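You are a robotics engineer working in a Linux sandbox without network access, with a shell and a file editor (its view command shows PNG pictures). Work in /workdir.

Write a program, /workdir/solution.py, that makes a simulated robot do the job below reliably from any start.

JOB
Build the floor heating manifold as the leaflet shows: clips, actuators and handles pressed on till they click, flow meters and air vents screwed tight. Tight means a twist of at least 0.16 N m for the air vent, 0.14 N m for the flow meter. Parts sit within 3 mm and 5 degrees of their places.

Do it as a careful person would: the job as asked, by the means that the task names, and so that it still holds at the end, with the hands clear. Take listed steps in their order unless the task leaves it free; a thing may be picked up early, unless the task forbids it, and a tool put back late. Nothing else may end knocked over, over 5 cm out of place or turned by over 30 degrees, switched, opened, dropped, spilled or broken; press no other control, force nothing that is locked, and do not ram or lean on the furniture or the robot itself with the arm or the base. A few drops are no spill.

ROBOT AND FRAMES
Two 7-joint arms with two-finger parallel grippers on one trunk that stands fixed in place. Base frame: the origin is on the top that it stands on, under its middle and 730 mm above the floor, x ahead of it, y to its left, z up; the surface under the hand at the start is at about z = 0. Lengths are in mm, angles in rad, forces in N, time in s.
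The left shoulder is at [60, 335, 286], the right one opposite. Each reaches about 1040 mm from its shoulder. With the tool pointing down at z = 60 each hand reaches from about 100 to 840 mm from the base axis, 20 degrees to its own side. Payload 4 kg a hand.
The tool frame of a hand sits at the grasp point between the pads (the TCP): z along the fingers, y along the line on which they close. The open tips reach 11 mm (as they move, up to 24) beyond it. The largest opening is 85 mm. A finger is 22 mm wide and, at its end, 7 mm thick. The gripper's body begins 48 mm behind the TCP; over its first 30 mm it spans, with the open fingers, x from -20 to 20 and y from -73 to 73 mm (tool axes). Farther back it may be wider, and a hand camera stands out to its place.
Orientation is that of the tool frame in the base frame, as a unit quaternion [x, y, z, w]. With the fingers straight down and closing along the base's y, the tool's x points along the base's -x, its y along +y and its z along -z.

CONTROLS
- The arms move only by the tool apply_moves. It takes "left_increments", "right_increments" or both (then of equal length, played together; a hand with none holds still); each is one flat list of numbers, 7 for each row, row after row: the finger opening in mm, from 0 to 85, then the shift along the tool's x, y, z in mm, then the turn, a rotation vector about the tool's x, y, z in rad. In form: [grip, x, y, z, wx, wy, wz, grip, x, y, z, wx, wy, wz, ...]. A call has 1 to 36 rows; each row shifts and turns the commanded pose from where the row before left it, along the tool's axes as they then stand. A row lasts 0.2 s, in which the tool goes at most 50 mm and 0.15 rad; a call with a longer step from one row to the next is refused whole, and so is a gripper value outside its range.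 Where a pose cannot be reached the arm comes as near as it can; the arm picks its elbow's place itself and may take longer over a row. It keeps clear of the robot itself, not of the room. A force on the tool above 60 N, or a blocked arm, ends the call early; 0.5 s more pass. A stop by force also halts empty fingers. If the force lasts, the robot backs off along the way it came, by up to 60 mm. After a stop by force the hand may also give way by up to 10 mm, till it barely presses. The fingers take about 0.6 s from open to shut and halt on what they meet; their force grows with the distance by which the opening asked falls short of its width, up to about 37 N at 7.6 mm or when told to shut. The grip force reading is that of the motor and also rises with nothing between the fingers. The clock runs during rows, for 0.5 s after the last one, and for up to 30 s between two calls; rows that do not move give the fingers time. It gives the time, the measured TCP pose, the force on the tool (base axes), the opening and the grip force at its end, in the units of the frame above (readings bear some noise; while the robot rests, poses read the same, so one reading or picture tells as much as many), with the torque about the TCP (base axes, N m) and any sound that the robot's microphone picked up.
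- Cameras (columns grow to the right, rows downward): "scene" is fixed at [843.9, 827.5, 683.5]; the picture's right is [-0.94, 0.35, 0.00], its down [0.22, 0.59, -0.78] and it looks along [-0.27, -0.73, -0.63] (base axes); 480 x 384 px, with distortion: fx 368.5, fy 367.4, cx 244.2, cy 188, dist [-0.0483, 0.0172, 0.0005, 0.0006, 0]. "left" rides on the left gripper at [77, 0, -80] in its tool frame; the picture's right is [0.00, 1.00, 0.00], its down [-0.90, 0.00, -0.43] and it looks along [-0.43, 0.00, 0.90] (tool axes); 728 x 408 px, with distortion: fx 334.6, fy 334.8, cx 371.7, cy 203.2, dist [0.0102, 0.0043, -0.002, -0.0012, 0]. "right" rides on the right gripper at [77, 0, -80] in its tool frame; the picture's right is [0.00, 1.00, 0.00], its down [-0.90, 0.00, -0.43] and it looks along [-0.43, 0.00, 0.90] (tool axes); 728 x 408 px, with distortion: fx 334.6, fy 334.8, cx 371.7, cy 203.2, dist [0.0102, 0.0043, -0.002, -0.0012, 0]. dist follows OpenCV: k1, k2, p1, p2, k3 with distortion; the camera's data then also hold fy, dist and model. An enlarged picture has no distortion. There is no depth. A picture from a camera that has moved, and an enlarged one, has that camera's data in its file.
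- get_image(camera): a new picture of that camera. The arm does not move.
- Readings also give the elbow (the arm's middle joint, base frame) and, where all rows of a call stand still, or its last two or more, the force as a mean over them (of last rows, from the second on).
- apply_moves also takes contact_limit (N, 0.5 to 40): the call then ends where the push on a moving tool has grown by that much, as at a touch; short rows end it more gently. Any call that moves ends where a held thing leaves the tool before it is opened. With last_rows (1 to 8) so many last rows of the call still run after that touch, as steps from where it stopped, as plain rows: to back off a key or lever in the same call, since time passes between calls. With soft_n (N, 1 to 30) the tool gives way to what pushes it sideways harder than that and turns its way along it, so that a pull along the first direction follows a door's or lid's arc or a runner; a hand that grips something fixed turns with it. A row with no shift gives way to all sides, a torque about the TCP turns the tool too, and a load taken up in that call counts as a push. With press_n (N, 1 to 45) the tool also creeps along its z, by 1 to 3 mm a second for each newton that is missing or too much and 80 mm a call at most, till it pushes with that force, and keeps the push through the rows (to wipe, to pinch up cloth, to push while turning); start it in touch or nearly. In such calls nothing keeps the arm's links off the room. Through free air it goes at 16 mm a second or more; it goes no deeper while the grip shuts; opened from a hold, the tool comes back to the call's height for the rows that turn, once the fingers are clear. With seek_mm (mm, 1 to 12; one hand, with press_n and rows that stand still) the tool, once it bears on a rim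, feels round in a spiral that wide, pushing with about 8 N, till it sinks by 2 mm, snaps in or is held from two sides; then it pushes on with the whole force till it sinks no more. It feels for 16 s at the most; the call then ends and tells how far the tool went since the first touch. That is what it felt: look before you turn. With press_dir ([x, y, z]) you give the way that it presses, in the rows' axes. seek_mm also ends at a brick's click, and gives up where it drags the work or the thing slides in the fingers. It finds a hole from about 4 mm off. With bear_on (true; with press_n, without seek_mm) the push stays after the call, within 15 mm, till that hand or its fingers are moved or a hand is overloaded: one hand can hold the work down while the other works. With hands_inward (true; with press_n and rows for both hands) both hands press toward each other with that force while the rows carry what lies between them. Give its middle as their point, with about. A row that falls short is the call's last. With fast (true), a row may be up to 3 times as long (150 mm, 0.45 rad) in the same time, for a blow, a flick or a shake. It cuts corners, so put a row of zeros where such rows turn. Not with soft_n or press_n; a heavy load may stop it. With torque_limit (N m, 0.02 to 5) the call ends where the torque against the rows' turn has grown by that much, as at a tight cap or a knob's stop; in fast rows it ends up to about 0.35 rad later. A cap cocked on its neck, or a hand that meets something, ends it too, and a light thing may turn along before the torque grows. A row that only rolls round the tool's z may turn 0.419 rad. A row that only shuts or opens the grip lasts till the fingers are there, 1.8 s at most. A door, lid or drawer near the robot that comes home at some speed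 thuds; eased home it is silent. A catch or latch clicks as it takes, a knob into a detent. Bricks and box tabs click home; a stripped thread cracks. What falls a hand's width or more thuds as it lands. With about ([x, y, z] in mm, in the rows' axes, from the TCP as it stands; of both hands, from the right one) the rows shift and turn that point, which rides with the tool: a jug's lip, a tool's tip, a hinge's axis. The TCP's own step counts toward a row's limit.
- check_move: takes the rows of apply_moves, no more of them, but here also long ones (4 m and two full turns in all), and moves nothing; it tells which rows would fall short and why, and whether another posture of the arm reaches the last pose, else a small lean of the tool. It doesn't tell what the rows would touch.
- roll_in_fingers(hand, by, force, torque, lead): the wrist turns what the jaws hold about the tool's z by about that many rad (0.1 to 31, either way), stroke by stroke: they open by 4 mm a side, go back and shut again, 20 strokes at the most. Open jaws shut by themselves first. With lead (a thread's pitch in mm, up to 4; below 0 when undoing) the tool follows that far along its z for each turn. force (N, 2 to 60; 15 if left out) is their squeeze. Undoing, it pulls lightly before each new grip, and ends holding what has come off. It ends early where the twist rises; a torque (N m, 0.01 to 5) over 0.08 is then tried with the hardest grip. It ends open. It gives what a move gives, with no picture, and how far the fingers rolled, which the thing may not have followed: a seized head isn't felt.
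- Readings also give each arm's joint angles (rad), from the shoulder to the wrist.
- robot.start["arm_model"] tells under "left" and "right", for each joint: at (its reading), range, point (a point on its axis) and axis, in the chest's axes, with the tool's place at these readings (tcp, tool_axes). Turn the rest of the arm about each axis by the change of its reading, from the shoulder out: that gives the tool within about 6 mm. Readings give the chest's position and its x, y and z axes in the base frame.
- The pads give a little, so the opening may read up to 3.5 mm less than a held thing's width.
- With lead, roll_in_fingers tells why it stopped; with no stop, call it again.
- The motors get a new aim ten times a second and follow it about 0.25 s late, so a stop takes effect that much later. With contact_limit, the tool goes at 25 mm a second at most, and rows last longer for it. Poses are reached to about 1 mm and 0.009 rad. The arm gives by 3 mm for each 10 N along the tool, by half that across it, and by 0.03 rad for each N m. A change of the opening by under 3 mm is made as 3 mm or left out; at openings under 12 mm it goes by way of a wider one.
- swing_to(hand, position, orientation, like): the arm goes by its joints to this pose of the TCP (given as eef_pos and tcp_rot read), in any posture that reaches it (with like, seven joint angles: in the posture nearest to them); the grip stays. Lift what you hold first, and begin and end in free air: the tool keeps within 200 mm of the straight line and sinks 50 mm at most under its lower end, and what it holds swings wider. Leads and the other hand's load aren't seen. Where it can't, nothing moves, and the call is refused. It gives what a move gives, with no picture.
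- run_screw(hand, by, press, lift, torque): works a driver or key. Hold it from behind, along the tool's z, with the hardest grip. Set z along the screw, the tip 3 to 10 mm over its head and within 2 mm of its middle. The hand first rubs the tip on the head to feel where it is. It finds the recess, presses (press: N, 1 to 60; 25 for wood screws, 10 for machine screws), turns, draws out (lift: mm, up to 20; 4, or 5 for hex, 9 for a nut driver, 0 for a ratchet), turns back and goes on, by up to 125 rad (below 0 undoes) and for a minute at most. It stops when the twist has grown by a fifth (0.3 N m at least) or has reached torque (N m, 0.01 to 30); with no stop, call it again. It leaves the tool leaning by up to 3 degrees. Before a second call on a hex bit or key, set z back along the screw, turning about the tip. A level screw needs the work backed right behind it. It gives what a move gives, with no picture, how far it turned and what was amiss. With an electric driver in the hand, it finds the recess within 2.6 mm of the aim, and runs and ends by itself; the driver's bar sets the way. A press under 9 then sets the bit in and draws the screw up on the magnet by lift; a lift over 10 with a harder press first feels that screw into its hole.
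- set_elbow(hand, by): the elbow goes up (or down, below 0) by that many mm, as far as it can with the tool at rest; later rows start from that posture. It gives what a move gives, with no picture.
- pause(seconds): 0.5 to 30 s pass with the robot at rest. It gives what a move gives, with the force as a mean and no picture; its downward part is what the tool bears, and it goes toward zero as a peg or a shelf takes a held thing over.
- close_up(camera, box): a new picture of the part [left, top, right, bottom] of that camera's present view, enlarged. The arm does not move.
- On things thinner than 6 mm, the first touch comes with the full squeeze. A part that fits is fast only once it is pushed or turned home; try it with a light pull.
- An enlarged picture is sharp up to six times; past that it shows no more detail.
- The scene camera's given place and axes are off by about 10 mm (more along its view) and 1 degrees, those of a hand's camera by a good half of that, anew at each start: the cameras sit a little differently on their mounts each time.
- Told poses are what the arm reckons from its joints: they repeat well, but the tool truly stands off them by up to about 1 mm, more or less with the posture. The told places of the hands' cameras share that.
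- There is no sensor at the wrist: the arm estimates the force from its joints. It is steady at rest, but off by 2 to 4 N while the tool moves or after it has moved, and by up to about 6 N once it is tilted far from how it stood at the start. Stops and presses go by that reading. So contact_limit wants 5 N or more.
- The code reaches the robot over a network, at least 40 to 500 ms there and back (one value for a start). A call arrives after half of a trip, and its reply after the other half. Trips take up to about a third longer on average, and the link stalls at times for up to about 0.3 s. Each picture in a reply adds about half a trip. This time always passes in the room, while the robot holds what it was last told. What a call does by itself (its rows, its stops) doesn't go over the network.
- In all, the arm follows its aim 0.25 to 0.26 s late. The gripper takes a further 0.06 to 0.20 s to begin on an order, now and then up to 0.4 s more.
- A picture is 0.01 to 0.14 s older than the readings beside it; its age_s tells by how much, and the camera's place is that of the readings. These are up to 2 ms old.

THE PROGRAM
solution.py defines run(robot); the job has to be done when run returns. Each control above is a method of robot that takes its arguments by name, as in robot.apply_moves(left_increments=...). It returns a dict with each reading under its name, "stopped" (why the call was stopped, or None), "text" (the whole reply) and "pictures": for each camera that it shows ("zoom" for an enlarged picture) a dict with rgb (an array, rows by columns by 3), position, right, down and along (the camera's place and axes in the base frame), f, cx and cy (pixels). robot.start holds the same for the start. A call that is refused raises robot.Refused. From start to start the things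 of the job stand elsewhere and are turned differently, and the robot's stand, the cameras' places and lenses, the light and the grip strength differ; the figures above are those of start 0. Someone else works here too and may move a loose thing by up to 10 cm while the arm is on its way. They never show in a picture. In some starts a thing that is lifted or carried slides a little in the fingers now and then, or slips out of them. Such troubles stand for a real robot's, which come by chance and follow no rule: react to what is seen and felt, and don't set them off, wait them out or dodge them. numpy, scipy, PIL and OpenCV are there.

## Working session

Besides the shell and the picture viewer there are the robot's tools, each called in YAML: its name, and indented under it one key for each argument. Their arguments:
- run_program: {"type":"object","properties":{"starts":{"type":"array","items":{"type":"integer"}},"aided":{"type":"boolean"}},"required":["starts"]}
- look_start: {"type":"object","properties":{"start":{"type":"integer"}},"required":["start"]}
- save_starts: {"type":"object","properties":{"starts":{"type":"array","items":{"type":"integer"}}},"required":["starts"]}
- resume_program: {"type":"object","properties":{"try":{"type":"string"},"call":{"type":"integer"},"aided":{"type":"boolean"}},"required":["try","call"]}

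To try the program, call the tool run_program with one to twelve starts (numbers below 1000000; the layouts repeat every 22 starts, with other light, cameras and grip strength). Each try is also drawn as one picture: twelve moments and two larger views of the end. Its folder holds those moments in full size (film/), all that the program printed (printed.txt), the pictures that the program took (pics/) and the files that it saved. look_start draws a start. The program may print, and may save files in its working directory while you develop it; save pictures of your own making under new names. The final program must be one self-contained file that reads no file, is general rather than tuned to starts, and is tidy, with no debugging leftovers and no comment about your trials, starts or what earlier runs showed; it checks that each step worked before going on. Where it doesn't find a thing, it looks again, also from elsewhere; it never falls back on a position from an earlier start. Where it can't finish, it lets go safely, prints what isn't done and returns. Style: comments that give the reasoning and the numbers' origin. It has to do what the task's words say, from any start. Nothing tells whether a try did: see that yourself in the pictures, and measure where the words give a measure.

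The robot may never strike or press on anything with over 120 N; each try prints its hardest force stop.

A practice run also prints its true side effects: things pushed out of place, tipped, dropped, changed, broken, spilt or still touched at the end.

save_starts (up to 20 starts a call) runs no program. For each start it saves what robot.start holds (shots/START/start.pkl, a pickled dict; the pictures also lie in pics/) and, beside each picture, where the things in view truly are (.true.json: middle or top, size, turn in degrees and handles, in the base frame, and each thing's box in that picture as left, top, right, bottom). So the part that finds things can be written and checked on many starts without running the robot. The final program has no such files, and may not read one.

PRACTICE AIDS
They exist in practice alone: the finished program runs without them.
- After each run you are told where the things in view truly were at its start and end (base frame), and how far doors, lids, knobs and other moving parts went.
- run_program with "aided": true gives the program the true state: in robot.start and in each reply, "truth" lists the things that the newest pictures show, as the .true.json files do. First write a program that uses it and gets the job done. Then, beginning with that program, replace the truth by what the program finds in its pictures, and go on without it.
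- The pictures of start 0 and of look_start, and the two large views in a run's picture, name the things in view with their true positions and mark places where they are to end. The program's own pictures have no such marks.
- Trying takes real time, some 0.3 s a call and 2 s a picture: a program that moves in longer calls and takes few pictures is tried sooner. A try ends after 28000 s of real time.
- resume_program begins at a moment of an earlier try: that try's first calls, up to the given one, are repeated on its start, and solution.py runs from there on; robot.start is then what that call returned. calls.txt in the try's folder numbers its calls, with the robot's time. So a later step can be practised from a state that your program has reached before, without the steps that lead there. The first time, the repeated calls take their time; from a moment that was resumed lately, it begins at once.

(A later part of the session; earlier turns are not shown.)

```bash
cd /workdir && wc -l dev/*.py | tail -60 && ls runs | tail -30
```

```text
    80 dev/40_room.py
   284 dev/45_arm.py
   247 dev/50_plan.py
   589 dev/60_job.py
   122 dev/90_dev.py
    51 dev/ba.py
    57 dev/ba2.py
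    85 dev/base0.py
    10 dev/c1.py
    13 dev/c2.py
    12 dev/d1.py
    26 dev/d2.py
    23 dev/d3.py
    23 dev/d4.py
    82 dev/dimfit.py
     6 dev/e1.py
    22 dev/e2.py
    34 dev/e3.py
     3 dev/e4.py
     5 dev/ed.py
    21 dev/orth.py
    20 dev/st1.py
    39 dev/t0.py
    11 dev/t1.py
    12 dev/t10.py
    13 dev/t11.py
    15 dev/t12.py
    23 dev/t13.py
     6 dev/t14.py
    16 dev/t15.py
    18 dev/t16.py
    42 dev/t17.py
     8 dev/t18.py
    18 dev/t19.py
     5 dev/t2.py
    29 dev/t20.py
    12 dev/t21.py
     9 dev/t22.py
    13 dev/t23.py
    10 dev/t24.py
    20 dev/t25.py
    12 dev/t26.py
    16 dev/t27.py
    13 dev/t28.py
    20 dev/t29.py
    21 dev/t3.py
    17 dev/t30.py
     7 dev/t31.py
    19 dev/t32.py
    11 dev/t4.py
    36 dev/t5.py
    17 dev/t6.py
     8 dev/t6b.py
    10 dev/t7.py
    11 dev/t8.py
    29 dev/t9.py
    53 dev/v0.py
    33 dev/x0.py
    25 dev/x1.py
  3399 total
024_start11
024_start12
024_start13
024_start14
024_start15
024_start16
024_start17
024_start18
024_start19
025_start0
025_start1
025_start2
025_start3
025_start4
025_start5
025_start6
025_start7
025_start8
025_start9
026_start6
027_start20
027_start21
027_start22
027_start23
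027_start24
027_start25
027_start26
027_start27
027_start28
027_start29
```

```bash
cd /workdir && cat dev/00_head.py dev/10_geom.py dev/20_parts.py
```

```text
import contextlib
import copy
import dataclasses
import functools
import itertools

import cv2
import numpy as np
from scipy.spatial import ConvexHull, cKDTree
from scipy.spatial.transform import Rotation
# ---------------------------------------------------------------------------------------------
# Frames and solids.  Lengths are in mm, poses are 4 x 4 matrices.
# ---------------------------------------------------------------------------------------------

X, Y, Z = np.eye(3)


def unit(v):
    v = np.asarray(v, float)
    return v / np.linalg.norm(v, axis=-1, keepdims=True)


def wrap(angle):
    return (angle + np.pi) % (2 * np.pi) - np.pi


def pose(p=(0, 0, 0), R=np.eye(3)):
    T = np.eye(4)
    T[:3, :3], T[:3, 3] = R, p
    return T


def shift(x=0.0, y=0.0, z=0.0):
    return pose((x, y, z))


def raised(T, height):
    return shift(z=height) @ T


def turn(axis, angle=1.0):
    return pose(R=cv2.Rodrigues(np.asarray(axis, float) * angle)[0])


def nudge(x):
    """The pose of a shift x[:3] and a rotation vector x[3:]."""
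    return pose(x[:3], turn(x[3:6])[:3, :3])


def inv(T):
    return pose(-T[:3, :3].T @ T[:3, 3], T[:3, :3].T)


def apply(T, points):
    return np.asarray(points, float) @ T[:3, :3].T + T[:3, 3]


def rotvec(T):
    return Rotation.from_matrix(T[:3, :3]).as_rotvec()


def yaw_of(T):
    return np.arctan2(T[1, 0], T[0, 0])


def angle_between(a, b):
    return np.arccos(np.clip(unit(a) @ unit(b), -1, 1))


def tip_onto(a, b):
    """The shortest turn that takes direction a to direction b."""
    axis = np.cross(a, b)
    if np.linalg.norm(axis) < 1e-9:
        axis = np.cross(a, [0.3, 0.5, 0.8])
    return turn(unit(axis), angle_between(a, b))


def polyline(corners, least=0):
    """Evenly spaced points along straight lines through some corners: at most 5 mm apart, and at least so many."""
    marks = np.cumsum([0, *np.linalg.norm(np.diff(corners, axis=0), axis=1) + 1e-6])
    along = np.linspace(0, marks[-1], int(max(marks[-1] / 5, least)) + 2)
    return np.column_stack([np.interp(along, marks, coordinate) for coordinate in np.transpose(corners)])


def box(xs, ys, zs, edge=0.0):
    """Corner points of a box whose edges are rounded with the radius edge."""
    lo, hi = np.sort([xs, ys, zs], axis=1).T
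    signs = np.array(list(itertools.product((-1, 1), repeat=3)))
    corners = (lo + hi) / 2 + signs * ((hi - lo) / 2 - edge)
    if not edge:
        return corners
    octant = unit([v for v in itertools.product((0, 1), repeat=3) if any(v)])
    return (corners[:, None] + edge * signs[:, None] * octant).reshape(-1, 3)


def lathe(profile, at=(0, 0), sides=24, phase=0.0):
    """Corner points of a solid turned about an upright axis; profile is a list of (radius, z)."""
    a = phase + np.arange(sides) * 2 * np.pi / sides
    return np.array([(at[0] + r * np.cos(t), at[1] + r * np.sin(t), z) for r, z in profile for t in a])


def hexagon(across_flats, zs, at=(0, 0), phase=np.pi / 6):
    return lathe([(across_flats / np.sqrt(3), z) for z in zs], at, 6, phase)


class Shape:
    """A union of convex solids, each given as (colour, corner points).

    A solid of colour None hides things and takes up room, but its outline isn't looked for.
    """

    def __init__(self, solids):
        self.solids = solids
        self.colours = [colour for colour, _ in solids]
        self.corners = np.vstack([points for _, points in solids])
        self.first_corner = np.cumsum([0] + [len(points) for _, points in solids])
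        faces = [np.unique(ConvexHull(points).equations.round(5), axis=0) for _, points in solids]
        self.faces = np.vstack(faces).astype(np.float32)
        self.first_face = np.cumsum([0] + [len(f) for f in faces])[:-1]
        self.middle = (self.corners.min(0) + self.corners.max(0)) / 2
        self.radius = np.linalg.norm(self.corners - self.middle, axis=1).max()

    def cast(self, origin, rays):
        """For each ray, the multiple of it at which it meets the shape (inf: never) and the solid."""
        slope = rays.astype(np.float32) @ self.faces[:, :3].T
        slope[slope == 0] = 1e-9
        t = -(self.faces @ np.append(origin, 1).astype(np.float32)) / slope
        enter = np.maximum.reduceat(np.where(slope < 0, t, -np.inf), self.first_face, axis=1)
        leave = np.minimum.reduceat(np.where(slope > 0, t, np.inf), self.first_face, axis=1)
        enter[(enter > leave) | (enter < 0)] = np.inf
        return enter.min(1), np.where(np.isfinite(enter.min(1)), enter.argmin(1), -1)

    def gap(self, points):
        """Distance from points to the shape: below 0 inside, and a little short near corners."""
        d = points.astype(np.float32) @ self.faces[:, :3].T + self.faces[:, 3]
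        return np.maximum.reduceat(d, self.first_face, axis=1).min(1)

    def skin(self):
        """Points all over the surface: about 2 mm apart on a small part, more on a large one."""
        found, step = [], max(2.0, self.radius / 45)
        for _, corners in self.solids:
            for triangle in corners[ConvexHull(corners).simplices]:
                lengths = np.linalg.norm(triangle - np.roll(triangle, 1, axis=0), axis=1)
                a, b, c = np.roll(triangle, -(lengths.argmin() + 1), axis=0)
                s, t = np.meshgrid(*(np.linspace(0, 1, int(length / step) + 2) for length in (lengths.max(), lengths.min())))
                found.append(a + s.reshape(-1, 1) * (b - a + t.reshape(-1, 1) * (c - b)))
        found = np.vstack([self.corners] + found)
        return found[np.unique((found / step).round(), axis=0, return_index=True)[1]]
# ---------------------------------------------------------------------------------------------
# The kit.  Sizes were measured in enlarged pictures, to about 0.2 mm.  Each part's frame has its
# origin in the middle of its underside and z up, as it sits in the finished manifold.  The kit's
# frame lies on the table under the plate's middle: x toward the air vents, y toward the flow bar.
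# ---------------------------------------------------------------------------------------------

MAT_TOP, PLATE_TOP = 15.0, 19.0
MAT = (-445, 395), (-228, 96)
MANIFOLD = (-225, 170), (-75, 75)
BAR_Y = {'red': 48.0, 'blue': -48.0}  # the plate's stripes and saddles
BAR_ON_RESTS, BAR_IN_SADDLES = 66.0, 77.0  # height of a bar's top face
TUBE = shift(z=-15)  # the middle of a bar's tube, which is 30 mm square
SADDLE_X, PORTS_X, VENT_X, POCKET_X, SPINDLE_X = 110.0, (75, 25, -25, -75), 145.0, -143.0, -193.1


class Kind:
    """A sort of part: its shape, the turns that leave it looking the same, and how to hold it.

    A pinch is (line on which the pads close, width, two corners of the patch midway between them).
    hold is the grip from above that fits it: (height of the TCP, width along its y, opening for it).
    Of the directions that can point up while it is at rest, the ready ones allow that grip, and the sides don't.
    """

    def __init__(self, name, colour, solids, fold=1, pinches=(), hold=None, sides=(), ready=(Z,)):
        self.name, self.colour, self.shape, self.fold = name, colour, Shape(solids), fold
        self.hold, self.sides, self.ready = hold, np.array(sides), np.array(ready)
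        self.pinches = [(line, width, np.array(list(itertools.product(*(np.arange(a, b + 0.1, 2) for a, b in zip(*patch))))))
                        for line, width, *patch in pinches]


ROUND = 0  # the fold of a part that looks the same at any turn about its z


def round_pinches(width, low, high):
    return [(turn(Z, a)[:3, 0], width, (0, 0, low), (0, 0, high)) for a in np.radians(np.arange(0, 180, 15))]


def end_pinch(length):
    return [(Z, length, (-3, -3, length / 2), (3, 3, length / 2))]


def round_sides(slope):
    return [(turn(Z, a) @ turn(Y, slope))[:3, 0] for a in np.radians(np.arange(0, 360, 15))]


def make_plate():
    solids = [('grey', box((-150, 150), (-82, 82), (-4, 0))), ('brass', box((-147.3, -123.3), (-12, 12), (0, 0.1)))]
    for colour, y in BAR_Y.items():
        solids.append((colour, box((-80, 80), (y - 6, y + 6), (0, 0.1))))
        for x in (-SADDLE_X, SADDLE_X):
            solids.append(('dark', box((x - 9, x + 9), (y - 19.6, y + 19.6), (0, 28), 0.6)))
            solids += [('dark', box((x - 9, x + 9), (y + s * 15.7, y + s * 19.6), (27, 46), 0.6)) for s in (-1, 1)]
    return Kind('plate', 'grey', solids)


def make_bar(name, colour):
    """A bar's origin is in the middle of its top face; the outlets hang under the ports."""
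    def along_x(points):
        return points[:, [2, 0, 1]]

    solids = [('grey', box(xs, (-15, 15), (-30, 0), 3)) for xs in ((-160, -50), (-60, 60), (50, 160))]
    solids += [(colour, box((x - 8, x + 8), (-10, 10), (0, 0.1))) for x in (-50, 0, 50)]
    for x in PORTS_X:
        solids += [('brass', hexagon(22.7, (0, 4), (x, 0))), (None, lathe([(13, -48), (13, -30)], (x, 0), 8))]
        solids.append((None, lathe([(5.9, 4), (5.9, 12)], (x, 0), 12)) if colour == 'red' else
                      ('blue', lathe([(10.55, 4), (10.55, 10.8), (9, 13.8)], (x, 0))))
    solids += [('brass', hexagon(20, (0, 4), (VENT_X, 0))), (None, lathe([(4.85, 4), (4.85, 14.5)], (VENT_X, 0), 12)),
               ('brass', hexagon(14.7, (0, 20), (POCKET_X, 0))), ('dark', hexagon(6.4, (20, 20.1), (POCKET_X, 0))),
               ('brass', box((SPINDLE_X - 3.9, SPINDLE_X + 3.9), (-3.9, 3.9), (6, 15))),
               ('brass', lathe([(7.5, -5), (7.5, 6)], (SPINDLE_X, 0), 16)),
               (None, along_x(lathe([(14.5, -217), (14.5, -160)], (0, -15), 12)))]
    return Kind(name, colour, solids)


def make_handle(colour):
    wings = [(colour, box((s * 8, s * 26), (-3.9, 3.9), (4, 24), 3)) for s in (-1, 1)]
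    return Kind(colour + ' handle', colour, [(colour, box((-8.5, 8.5), (-8.5, 8.5), (0, 16), 1))] + wings, 2,
                [(X, 52, (0, -1, 7), (0, 1, 21)), (Y, 17, (-7, 0, 1), (7, 0, 15)), (Z, 16, (-7, -7, 8), (7, 7, 8)),
                 (Y, 7.8, (-23, 0, 7), (-15, 0, 21)), (Y, 7.8, (15, 0, 7), (23, 0, 21)),
                 (Z, 20, (-23, -1, 14), (-15, 1, 14)), (Z, 20, (15, -1, 14), (23, 1, 14))],
                (28, 17, 35), (Y, -Y))


def make_thermometer(colour):
    """A thermometer stands only in a hole.  Elsewhere it rests aslant, on its rim and the tip of its stem."""
    return Kind(colour + ' thermometer', colour,
                [(colour, lathe([(19, 20), (19, 30.8), (17.8, 32)], sides=32)),
                 ('white', lathe([(16, 31), (16, 32.1)], sides=32)), ('grey', lathe([(3, 0), (3, 20)], sides=8))],
                ROUND, round_pinches(38, 20, 30) + round_pinches(6, 1, 19), (43, 38, 54),
                round_sides(0), round_sides(-np.arctan2(19 - 3, 20)))


PLATE = make_plate()
BARS = {'red': make_bar('flow bar', 'red'), 'blue': make_bar('return bar', 'blue')}
HANDLES = {colour: make_handle(colour) for colour in BAR_Y}
THERMOMETERS = {colour: make_thermometer(colour) for colour in BAR_Y}
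CLIP = Kind('clip', 'dark',
            [('dark', box((-9, 9), (-24, 24), (22.3, 28), 0.7))]
            + [('dark', box((-9, 9), (s * 20.5, s * 24), (0, 22.8), 0.7)) for s in (-1, 1)], 2,
            [(Y, 48, (-8, 0, 1), (8, 0, 27)), (Z, 5.7, (-8, -14, 25.2), (8, 14, 25.2))]
            + [(X, 18, (0, y - 10, 23), (0, y + 10, 27)) for y in (-13, 0, 13)]
            + [(X, 18, (0, y - 1, 7), (0, y + 1, 27)) for y in (-22.2, 22.2)]
            + [(Y, 3.5, (-8, y, 1), (8, y, 15)) for y in (-22.2, 22.2)],
            (28, 48, 64), (X, -X))
METER = Kind('flow meter', 'red',
             [('red', lathe([(12.5, 0), (12.5, 19)])), ('glass', lathe([(8, 19), (8, 55), (7, 56)]))],
             ROUND, round_pinches(25, 1, 18) + round_pinches(16, 24, 54) + end_pinch(56), (47, 16, 34), round_sides(0.12))
VENT = Kind('air vent', 'brass',
            [('brass', lathe([(12.4, 11), (15, 13.4), (15, 36.8), (14, 38.3), (5, 42.7)])),
             ('brass', hexagon(22, (0, 11.5))), ('grey', lathe([(4.8, 42), (4.8, 49), (3.8, 50)], sides=12))],
            ROUND, round_pinches(30, 14, 36) + end_pinch(50), (42, 30, 46), round_sides(0))
ACTUATOR = Kind('actuator', 'white',
                [('white', lathe([(18, 11.2), (19, 12.7), (19, 42.5), (15, 46.5), (9, 47)], sides=32)),
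                 ('grey', lathe([(17, 0), (17, 11.2)], sides=32)), ('blue', lathe([(8.8, 46.5), (8.8, 50)]))],
                ROUND, round_pinches(38, 13, 42) + end_pinch(50), (42, 38, 54), round_sides(0))
LOOSE = {CLIP: 4, METER: 4, VENT: 2, ACTUATOR: 4, **dict.fromkeys([*HANDLES.values(), *THERMOMETERS.values()], 1)}

# What stands about the kit: the plate's wooden stops, the bars' rests and the thermometers' rack.
WOODWORK = Kind('woodwork', None,
                [(None, box((s * 152, s * 164), (-30, 30), (15, 23))) for s in (-1, 1)]
                + [(None, box((x - 15, x + 15), (s * 84, s * 92), (15, 23))) for x in (-127, 0, 127) for s in (-1, 1)]
                + [(None, box((x - 10, x + 10), (y - 24, y + 24), (15, 48))) for x in (-100, 100) for y in (-128.5, -194.5)]
                + [(None, box((215, 345), (-200, -177), (15, 40)))])
# An A3 sheet that leans back by 30 degrees on its foot; the origin is under the middle of its lower edge.
LEAFLET = Kind('leaflet', None, [(None, np.array([(x, y, z) for x in (-210, 210) for y, z in ((0, 0), (0, 6), (152, 264), (152, 0))], float))])
SHEET, SHEET_SLOPE = ((-210, 0, 0), (210, 305, 0)), np.pi / 3  # its face's corners in its own plane
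# The robot's mast and its arms' pedestals, in the base frame.
TRUNK = Kind('trunk', None, [(None, lathe([(48, 0), (48, top)], at, 12)) for at, top in (((35, 0), 600), ((60, 335), 330), ((60, -335), 330))])


class Thing:
    """A part at a pose in the base frame."""

    def __init__(self, kind, T):
        self.kind, self.T, self.quality = kind, T, 0.0
        self.checked = False  # whether its pose is known well enough to take it

    @property
    def middle(self):
        return apply(self.T, self.kind.shape.middle)

    @property
    def tilt(self):
        return angle_between(self.T[:3, 2], Z)


# The gripper, as boxes (lowest corner, highest corner) in the tool's frame.  The fingers swing on
# links of 57.15 mm, so that their tips come forward as they close.

def tip_of(opening):
    return np.sqrt(57.15 ** 2 - (37.6 - (85 - opening) / 2) ** 2) - 32


def finger_boxes(opening):
    h, tip = opening / 2, tip_of(opening)
    steps = [(11, h, h + 7, 0), (8, h, h + 13, 7), (11, h, h + 20, 22), (14, h, h + 32, 34)]
    one = [((-x, y0, tip - 45), (x, y1, tip - back)) for x, y0, y1, back in steps]
    one.append(((-20, h, -48), (20, max(h + 32, 64), tip - 39)))
    one = np.array(one, float)
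    return np.vstack([one, np.sort(one * [1, -1, 1], axis=1)])


HAND_BOXES = np.array([((-20, -73, -80), (20, 73, -48)),  # knuckles
                       ((-40, -45, -130), (40, 45, -76)),  # motor
                       ((-59, -25, -122), (-37, 25, -78)),  # cable box
                       ((38, -22, -130), (101, 22, -76)),  # camera and its bracket
                       ((-46, -46, -160), (86, 46, -128)),  # flange
                       ((-47, -47, -350), (47, 47, -160))], float)  # wrist


def box_corners(boxes):
    ends = np.array(list(itertools.product((0, 1), repeat=3)))
    return boxes[:, ends, np.arange(3)]
```

```bash
cd /workdir && cat dev/40_room.py dev/45_arm.py
```

```text
# ---------------------------------------------------------------------------------------------
# Room for the hand.  Everything is come at from above, so a map of heights tells what is free.
# ---------------------------------------------------------------------------------------------

HEADROOM = 2.0  # over a thing; heights are known to about 1 mm, and the arm keeps to them as well


def box_points(lo, hi, spacing):
    """Points all over the faces of a box."""
    grid = np.stack(np.meshgrid(*(np.linspace(a, b, int((b - a) / spacing) + 2) for a, b in zip(lo, hi))), axis=-1).reshape(-1, 3)
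    return grid[((grid == lo) | (grid == hi)).any(1)]


@functools.lru_cache(None)
def hand_points(opening):
    """Points all over the gripper; they are sparse on its body, which is taken 4 mm larger for that."""
    fingers = [box_points(lo, hi, 4 if hi[0] - lo[0] < 23 and hi[1] - lo[1] < 14 else 8) for lo, hi in finger_boxes(opening)]
    return np.vstack(fingers + [box_points(lo - 4, hi + 4, 15) for lo, hi in HAND_BOXES]).astype(np.float32)


class Relief:
    """The height of the table and of some things on it, for each square mm of the kit's frame."""

    CORNER, SIZE = np.array([-900, -480]), np.array([1700, 1000])
    MARGINS = (0, 2, 4, 6, 9, 12)

    def __init__(self, bench, things):
        self.to_map = shift(*-self.CORNER) @ inv(bench.frame)
        heights = np.zeros(self.SIZE, np.float32)
        (x0, y0), (x1, y1) = np.transpose(MAT) - self.CORNER
        heights[x0:x1, y0:y1] = MAT_TOP
        heights[:, bench.TABLE[1][1] - self.CORNER[1]:] = 130  # the back of the table isn't surveyed, and clothes lie there
        for thing in things:
            T, shape = self.to_map @ thing.T, thing.kind.shape
            for (_, corners), faces in zip(shape.solids, np.split(shape.faces @ inv(T), shape.first_face[1:])):
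                ends = apply(T, corners)[:, :2]
                (x0, y0), (x1, y1) = np.clip([ends.min(0), ends.max(0) + 2], 0, self.SIZE).astype(int)
                room = -(np.stack(np.mgrid[x0:x1, y0:y1], axis=2) @ faces[:, :2].T + faces[:, 3])
                up = faces[:, 2] > 0.05
                top = ((room[..., up] + 0.5) / faces[up, 2]).min(2)
                within = (room - faces[:, 2] * top[..., None] > -0.6).all(2)
                heights[x0:x1, y0:y1] = np.maximum(heights[x0:x1, y0:y1], (top - 0.5) * within)
        self.maps = []  # the heights with everything widened by each of MARGINS
        for more in np.diff(self.MARGINS, prepend=0):
            heights = cv2.dilate(heights, cv2.getStructuringElement(cv2.MORPH_ELLIPSE, (2 * more + 1,) * 2))
            self.maps.append(heights.astype(np.float16))

    def cells(self, in_map):
        x, y = ((in_map[..., i] + 0.5).clip(0, self.SIZE[i] - 1).astype(np.int32) for i in (0, 1))
        return x * int(self.SIZE[1]) + y

    def room(self, poses, points):
        """For points carried to each of the poses, the widest margin that they keep sideways; -1: none."""
        poses, found = (self.to_map @ np.reshape(poses, (-1, 4, 4))).astype(np.float32), []
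        for T in np.array_split(poses, len(poses) // 100 + 1):
            q = points @ T[:, :3, :3].transpose(0, 2, 1) + T[:, None, :3, 3]
            cells, z, free = self.cells(q), q[..., 2] - HEADROOM, np.arange(len(T))
            found.append(np.full(len(T), -1))
            for margin, heights in zip(self.MARGINS, self.maps):
                free = free[(heights.ravel()[cells[free]] <= z[free]).all(1)]
                found[-1][free] = margin
        return np.concatenate(found)

    def rise(self, T, points):
        """How far points carried at a pose must go up to be level with the tops of all that is near."""
        q = apply(self.to_map @ T, points)
        return (self.maps[-1].ravel()[self.cells(q)] - q[:, 2]).max()

    def elbow_room(self, points):
        """For points on the table, the distance to the nearest thing that stands on it or on the mat."""
        return distance_to(self.maps[0] > MAT_TOP + 1).ravel()[self.cells(apply(self.to_map, points))]


class Unseen:
    """Stands in for the relief till the table has been seen: the leaflet, its tallest thing, may be anywhere."""

    @staticmethod
    def rise(T, points):
        q = apply(T, points)
        return (np.where(TRUNK.shape.gap(q) < 15, *(kind.shape.corners[:, 2].max() for kind in (TRUNK, LEAFLET))) - q[:, 2]).max()
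# ---------------------------------------------------------------------------------------------
# An arm.  Its shoulder and wrist are ball joints, so its postures can be worked out directly; the
# lengths and the joints' ranges are those of the robot's arm model.
# ---------------------------------------------------------------------------------------------

UPPER_ARM, FOREARM, HAND = 420.8, 314.4, 309.5
JOINT_RANGE = np.array([(-3.054, 3.054), (-2.199, 2.199), (-3.054, 3.054), (0.035, 2.531), (-3.054, 3.054), (-2.042, 2.042), (-3.054, 3.054)])
SWIVELS = np.radians(np.arange(-45, 61, 15))  # of the elbow, from straight up toward its own side
DOWN = turn(Y, np.pi)  # fingers down, the camera on the robot's side
UNREACHABLE = 100.0


class Stuck(Exception):
    """A move can't be made, or didn't do what it was meant to."""


class Hopeless(Exception):
    """There is no point in another attempt."""


def zyz(M):
    return np.stack([np.arctan2(M[..., 1, 2], M[..., 0, 2]), np.arccos(M[..., 2, 2].clip(-1, 1)), np.arctan2(M[..., 2, 1], -M[..., 2, 0])], axis=-1)


class Arm:
    def __init__(self, robot, side):
        self.robot, self.side = robot, side
        self.sign = 1 if side == 'left' else -1
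        self.shoulder = np.array([60, 335 * self.sign, 286.0])
        self.senses = np.array([-self.sign, 1, self.sign, 1, self.sign, 1, self.sign])
        self.camera, self.grip = Camera(), 85
        self.load = self.grasp = None  # what the fingers hold, posed in the tool's frame, and how they took it
        self.lost = None  # what last left the fingers, posed where the hand then stopped
        self.whole = None  # the last picture that wasn't enlarged
        self.to_leaflet = None  # from the base frame to that of the sheet, once it has been found
        self.clicked = self.popped = False  # whether a catch was heard to take, or to let go, since these were cleared
        self.note(robot.start)
        self.aim = self.tool  # where the tool is taken to come to rest; the next rows build on it

    def note(self, reply):
        position, quaternion, self.joints, self.force, self.torque, self.opening = (
            np.array(reply[f'{self.side}_{name}'], float)
            for name in ('eef_pos', 'tcp_rot', 'joint angles', 'contact_force', 'ft_torque', 'opening'))
        self.tool = pose(position, Rotation.from_quat(quaternion).as_matrix())
        self.rested = False
        self.clicked |= any(sound in str(reply.get('heard')) for sound in ('snap', 'click'))
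        self.popped |= 'pop' in str(reply.get('heard'))
        return reply

    def check_hold(self, reply):
        """Raises if the load is gone, or the fingers have closed further than it lets them; the pads give by up to 3.5 mm."""
        load = self.load
        if load and (self.opening < 1.5 or 'left the tool' in str(reply['stopped'])):
            self.load, self.lost = None, Thing(load.kind, self.tool @ load.T)
            raise Stuck(f'the {load.kind.name} slipped out of the fingers')
        if load and self.opening < self.grasp.width - 3.5:
            self.grasp = dataclasses.replace(self.grasp, width=float(self.opening))
            raise Stuck(f'the {load.kind.name} has shifted in the fingers')

    @property
    def points(self):
        """The gripper with its load."""
        if self.load is None:
            return hand_points(self.grip)
        return np.vstack([hand_points(int(self.opening)), apply(self.load.T, self.load.kind.shape.skin)]).astype(np.float32)

    def reach(self, T):
        """The line from the shoulder to the wrist."""
        return T[:3, 3] - HAND * T[:3, 2] - self.shoulder

    def postures(self, T):
        """The joint angles for each swivel and either flip of the wrist, and how awkward each is."""
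        line = self.reach(T)
        span = np.linalg.norm(line)
        bend = np.arccos(np.clip((span ** 2 - UPPER_ARM ** 2 - FOREARM ** 2) / (2 * UPPER_ARM * FOREARM), -1, 0.9999))
        lift = np.arctan2(FOREARM * np.sin(bend), UPPER_ARM + FOREARM * np.cos(bend))
        line = line / span
        up = unit(Z - line[2] * line)
        across = np.outer(np.cos(SWIVELS), up) + np.outer(np.sin(SWIVELS), self.sign * np.cross(up, line))
        hinge = np.cross(across, line)
        upper, fore = (np.stack([np.sin(a) * line - np.cos(a) * across, hinge, np.cos(a) * line + np.sin(a) * across], axis=2)
                       for a in (lift, lift - bend))
        arm = np.column_stack([zyz(upper), np.full(len(SWIVELS), bend)])
        wrist = zyz(fore.transpose(0, 2, 1) @ T[:3, :3] * [-1, -1, 1])
        joints = np.vstack([np.hstack([arm, w]) for w in (wrist, wrap(wrist * [1, -1, 1] + [np.pi, 0, np.pi]))]) * self.senses
        spare = np.minimum(joints - JOINT_RANGE[:, 0], JOINT_RANGE[:, 1] - joints).min(1)
        awkward = 5 * np.maximum(0.4 - spare, 0) + 0.4 * np.abs(np.tile(SWIVELS, 2) - 0.15)
        awkward += 0.8 * (joints[:, 5] < 0) + 5 * np.maximum(0.35 - np.abs(joints[:, 5]), 0)  # a flipped or a straight wrist
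        if self.to_leaflet is not None:  # the links are 90 mm thick, and the arm picks its elbow's swivel itself
            elbows = self.shoulder + UPPER_ARM * upper[np.abs(SWIVELS - 0.15) < 0.45, :, 2]
            links = apply(self.to_leaflet, np.linspace(self.shoulder + [[0 * line], [span * line]], elbows, 12))
            awkward += np.interp(np.linalg.norm(links - links.clip(*SHEET), axis=3).min(), (57, 58, 85), (UNREACHABLE, 3, 0))
        return joints, awkward + UNREACHABLE * (spare < 0.1)

    def posture(self, *poses):
        """The easiest posture at the first of some poses from which rows reach the others, and its cost."""
        joints, awkward = map(np.array, zip(*map(self.postures, poses)))
        costs = awkward.max(0) + UNREACHABLE * (np.abs(joints - joints[0]).max((0, 2)) > 1.5)
        return joints[0, costs.argmin()], costs.min()

    def cost(self, *poses):
        return self.posture(*poses)[1]

    def tool_at(self, joints):
        q = joints * self.senses
        T = shift(*self.shoulder) @ pose(R=Rotation.from_euler('ZYZ', q[:3]).as_matrix()) @ shift(z=UPPER_ARM) @ turn(Y, q[3])
        return T @ shift(z=FOREARM) @ pose(R=Rotation.from_euler('ZYZ', q[4:] + [0, 0, np.pi]).as_matrix()) @ shift(z=HAND)

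    def is_at(self, T, mm):
        way = inv(self.tool) @ T
        return np.linalg.norm(way[:3, 3]) < mm and np.linalg.norm(rotvec(way)) < mm / 100

    def fly(self, relief, T, *later, by_way_of=()):
        """Goes to a pose, in a posture that also suits the later ones; over things, if they are in the way."""
        goal, cost = self.posture(T, *later)
        if cost >= UNREACHABLE:
            raise Stuck('a pose is out of reach')
        if (depth := relief.rise(self.aim, self.points)) > -3:
            self.slide(raised(self.aim, depth + 14), 12)
        # Rows are quicker than a swing, but they can't flip the wrist, and they leave the elbow to the arm.
        if goal[5] * self.joints[5] > 0:
            self.follow(self.load and self.low_way(relief, T, goal, by_way_of) or self.high_way(relief, T, goal))
            if self.is_at(T, 8) and (cost < 1.2 or self.load or np.abs(self.joints - goal).max() < 0.2):
                return
        for clearance in (60, 200):  # a swing is refused close to things
            start, end = (self.lifted(W, q, max(relief.rise(W, self.points) + clearance, 0))
                          for W, q in ((self.aim, self.joints), (T, goal)))
            self.follow(self.high_way(relief, self.tool_at(start), start))
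            if self.swing(self.route(relief, self.tool_at(end), end)[0]):
                break
        self.follow(self.high_way(relief, T, goal))
        if not self.is_at(T, 8):
            self.aim = self.tool
            raise Stuck('a flight fell short')

    def route(self, relief, T, goal):
        """Postures that lead to a goal, directly or up, over and down; and the tool's poses on each leg."""
        points, ends = self.points, ((self.aim, self.joints), (T, goal))
        for more in (-np.inf, 8, 40, 90, 160, 250):
            level = max(self.aim[2, 3], T[2, 3]) + more
            route = [self.joints, *(self.lifted(W, q, level - W[2, 3]) for W, q in ends if level > W[2, 3] + 10), goal]
            legs = [[self.tool_at(q) for q in np.linspace(a, b, int(np.abs(a - b).max() / 0.02) + 2)] for a, b in zip(route, route[1:])]
            rises = [relief.rise(W, points) for leg in legs for W in leg[::2]] + [relief.rise(T, points)]
            if max(rises) < max(-12, rises[0] + 3, rises[-1] + 3):
                return route, legs
        raise Stuck('there is no free way')

    def bent(self, legs, T):
        """Legs of poses that were worked out from joint angles, bent so that they begin at the aim and end at T."""
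        first, last = inv(legs[0][0]) @ self.aim, inv(legs[-1][-1]) @ T
        bends = iter(np.linspace(*([*D[:3, 3], *rotvec(D)] for D in (first, last)), sum(map(len, legs))))
        return [[W @ nudge(next(bends)) for W in leg] for leg in legs]

    def high_way(self, relief, T, goal):
        return self.bent(self.route(relief, T, goal)[1], T) if not self.is_at(T, 2) else []

    def low_way(self, relief, T, goal, by_way_of):
        """Legs that take the load past some points and just clear of what lies below, where it can't fall far.

        The hand turns as it would if the joints went straight to the goal.  None if the arm can't follow.
        """
        middle, points = self.load.middle, self.points
        track = polyline([apply(self.aim, middle), *by_way_of, apply(T, middle)], np.abs(goal - self.joints).max() / 0.025)
        poses = self.bent([[self.tool_at(q) for q in np.linspace(self.joints, goal, len(track))]], T)[0]
        span = max(690, *(np.linalg.norm(self.reach(W)) for W in (self.aim, T)))  # the elbow stays bent by 0.7 rad
        poses = [self.drawn_in(shift(*point - apply(W, middle)) @ W, point, span) for point, W in zip(track, poses)]
        heights, steps = np.array([W[2, 3] + relief.rise(W, points) + 14 for W in poses]), np.arange(len(poses))
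        heights[[0, -1]] = np.maximum(heights[[0, -1]], (self.aim[2, 3], T[2, 3]))
        heights = (heights - 4 * np.abs(steps - steps[:, None])).max(1)  # gentle slopes, which the lagging arm keeps to
        poses, joints = [raised(W, z - W[2, 3]) for W, z in zip(poses, heights)], self.joints
        for W in poses[::3]:
            options, awkward = self.postures(W)
            best = (np.abs(options - joints).sum(1) + awkward).argmin()
            if awkward[best] > max(self.cost(self.aim), self.cost(T)) + 2 or np.abs(options[best] - joints).max() > 0.7:
                return None
            joints = options[best]
        up, down = ([raised(A, z) for z in np.linspace(0, B[2, 3] - A[2, 3], 30)] for A, B in ((self.aim, poses[0]), (poses[-1], T)))
        return [up, poses, down]

    def drawn_in(self, T, pivot, span):
        """A pose tipped about a point till the wrist is about within a span of the shoulder."""
        line = self.reach(T)
        lever = np.cross(unit(line), self.shoulder + line - pivot)
        angle = np.clip((np.linalg.norm(line) - span) / np.linalg.norm(lever), 0, 0.5)
        return shift(*pivot) @ turn(unit(lever), angle) @ shift(*-pivot) @ T

    def follow(self, legs):
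        """Goes by rows along legs of poses that lie close together."""
        mm, rad = (22, 0.11) if self.load else (48, 0.145)  # a load goes gently, so that it isn't flung if it slips
        poses = [self.aim]
        for leg in legs:
            for W, after in zip(leg, leg[1:]):
                step = inv(poses[-1]) @ after
                if np.linalg.norm(step[:3, 3]) > mm or np.linalg.norm(rotvec(step)) > rad:
                    poses.append(W)
            if not np.allclose(leg[-1], leg[0], atol=0.01):
                poses += [leg[-1]] * 2  # the still row keeps the lagging arm from cutting the corner
        if len(poses) > 1:
            self.trace(poses[1:] + poses[-1:])
            self.rested = True

    def trace(self, poses, **options):
        """Goes through some poses, a row to each."""
        for i in range(0, len(poses), 36):
            steps = [inv(A) @ B for A, B in zip([self.aim] + poses[i:], poses[i:i + 36])]
            self.aim = poses[i + len(steps) - 1]
            stopped = self.play([[*step[:3, 3], *rotvec(step)] for step in steps], **options)['stopped']
            if stopped:
                raise Stuck(f'a move was stopped: {stopped}')

    def lifted(self, T, joints, height):
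        """A posture like the given one with the tool that much higher, drawn in where the arm is too short."""
        inward = unit((self.shoulder - T[:3, 3]) * [1, 1, 0])
        options = [self.postures(shift(*(d * inward + height * Z)) @ T) for d in (0, 40, 80, 130, -40, -80)]
        q, awkward = map(np.concatenate, zip(*options))
        return q[(awkward + np.abs(q - joints).sum(1) + np.repeat(np.arange(len(options)), len(q) // len(options))).argmin()]

    def swing(self, route):
        """Goes through some postures by the joints; tells whether the robot agreed to."""
        for a, b in zip(route, route[1:]):
            # Short pieces keep the tool near their straight line, as swing_to asks.
            for q in np.linspace(a, b, int(np.abs(a - b)[:6].max() / 0.8) + 2)[1:]:
                T = self.tool_at(q)
                try:
                    reply = self.note(self.robot.swing_to(hand=self.side, position=T[:3, 3].tolist(), like=q.tolist(),
                                                          orientation=Rotation.from_matrix(T[:3, :3]).as_quat().tolist()))
                except self.robot.Refused:
                    return False
                self.aim = self.tool
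                self.check_hold(reply)
        return True

    def play(self, rows, **options):
        flat = [float(x) for row in rows for x in (self.grip, *row)]
        try:
            reply = self.note(self.robot.apply_moves(**{f'{self.side}_increments': flat}, **options))
        except self.robot.Refused as why:
            self.aim = self.tool
            raise Stuck(f'a move was refused: {why}')
        if reply['stopped'] or 'press_n' in options:
            self.aim = self.tool
        self.check_hold(reply)
        return reply

    def slide(self, T, step=20, **options):
        """Goes straight to a pose in rows of step mm; tells whether it got there without a stop."""
        way = inv(self.aim) @ T
        count = min(36, int(max(np.linalg.norm(way[:3, 3]) / step, np.linalg.norm(rotvec(way)) / 0.05)) + 1)
        twist = rotvec(way) / count
        self.aim = T
        stopped = self.play([(*turn(twist, -i)[:3, :3] @ way[:3, 3] / count, *twist) for i in range(count)], **options)['stopped']
        if not stopped and not self.is_at(T, 8):
            self.aim = self.tool
            raise Stuck('a move fell short')
        return not stopped

    def stay(self, rows, **options):
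        return self.play(np.zeros((rows, 6)), **options)

    def roll(self, angle, **options):
        """Turns what the fingers hold, stroke by stroke; gives how far, and whether that ended at the torque asked for."""
        reply = self.note(self.robot.roll_in_fingers(hand=self.side, by=angle, force=20, **options))
        self.aim = self.tool
        return float(reply['fingers rolled']), 'torque' in str(reply['stopped'])

    def fingers(self, opening):
        if opening != self.grip:
            self.grip = opening
            self.stay(1)

    def look(self, point=None, size=None):
        """A picture; with a point, an enlarged one that shows about size mm round it."""
        if not self.rested:  # the arm lags its aim, and a picture lags the readings
            self.stay(1)
            self.rested = True
        self.aim = self.tool  # long moves leave it a few mm off, as the tool's turn is told to 0.002 rad only
        if point is None:
            self.whole = View(self.robot.get_image(camera=self.side)['pictures'][self.side], self.camera, self.tool[:3, 3], self.opening)
            return self.whole
        limits, q = np.array(self.whole.rgba.shape[1::-1]), apply(inv(self.tool @ self.camera.mount), point)
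        half = limits / 2 * np.clip(size * self.whole.f / q[2] / limits[1], 1 / 6, 1)
        middle = np.clip(self.whole.pixels(q), half, limits - half)
        reply = self.robot.close_up(camera=self.side, box=[int(x) for x in (*(middle - half), *(middle + half))])
        return View(reply['pictures']['zoom'], self.camera, self.tool[:3, 3], self.opening, 0.9 * q[2])
```

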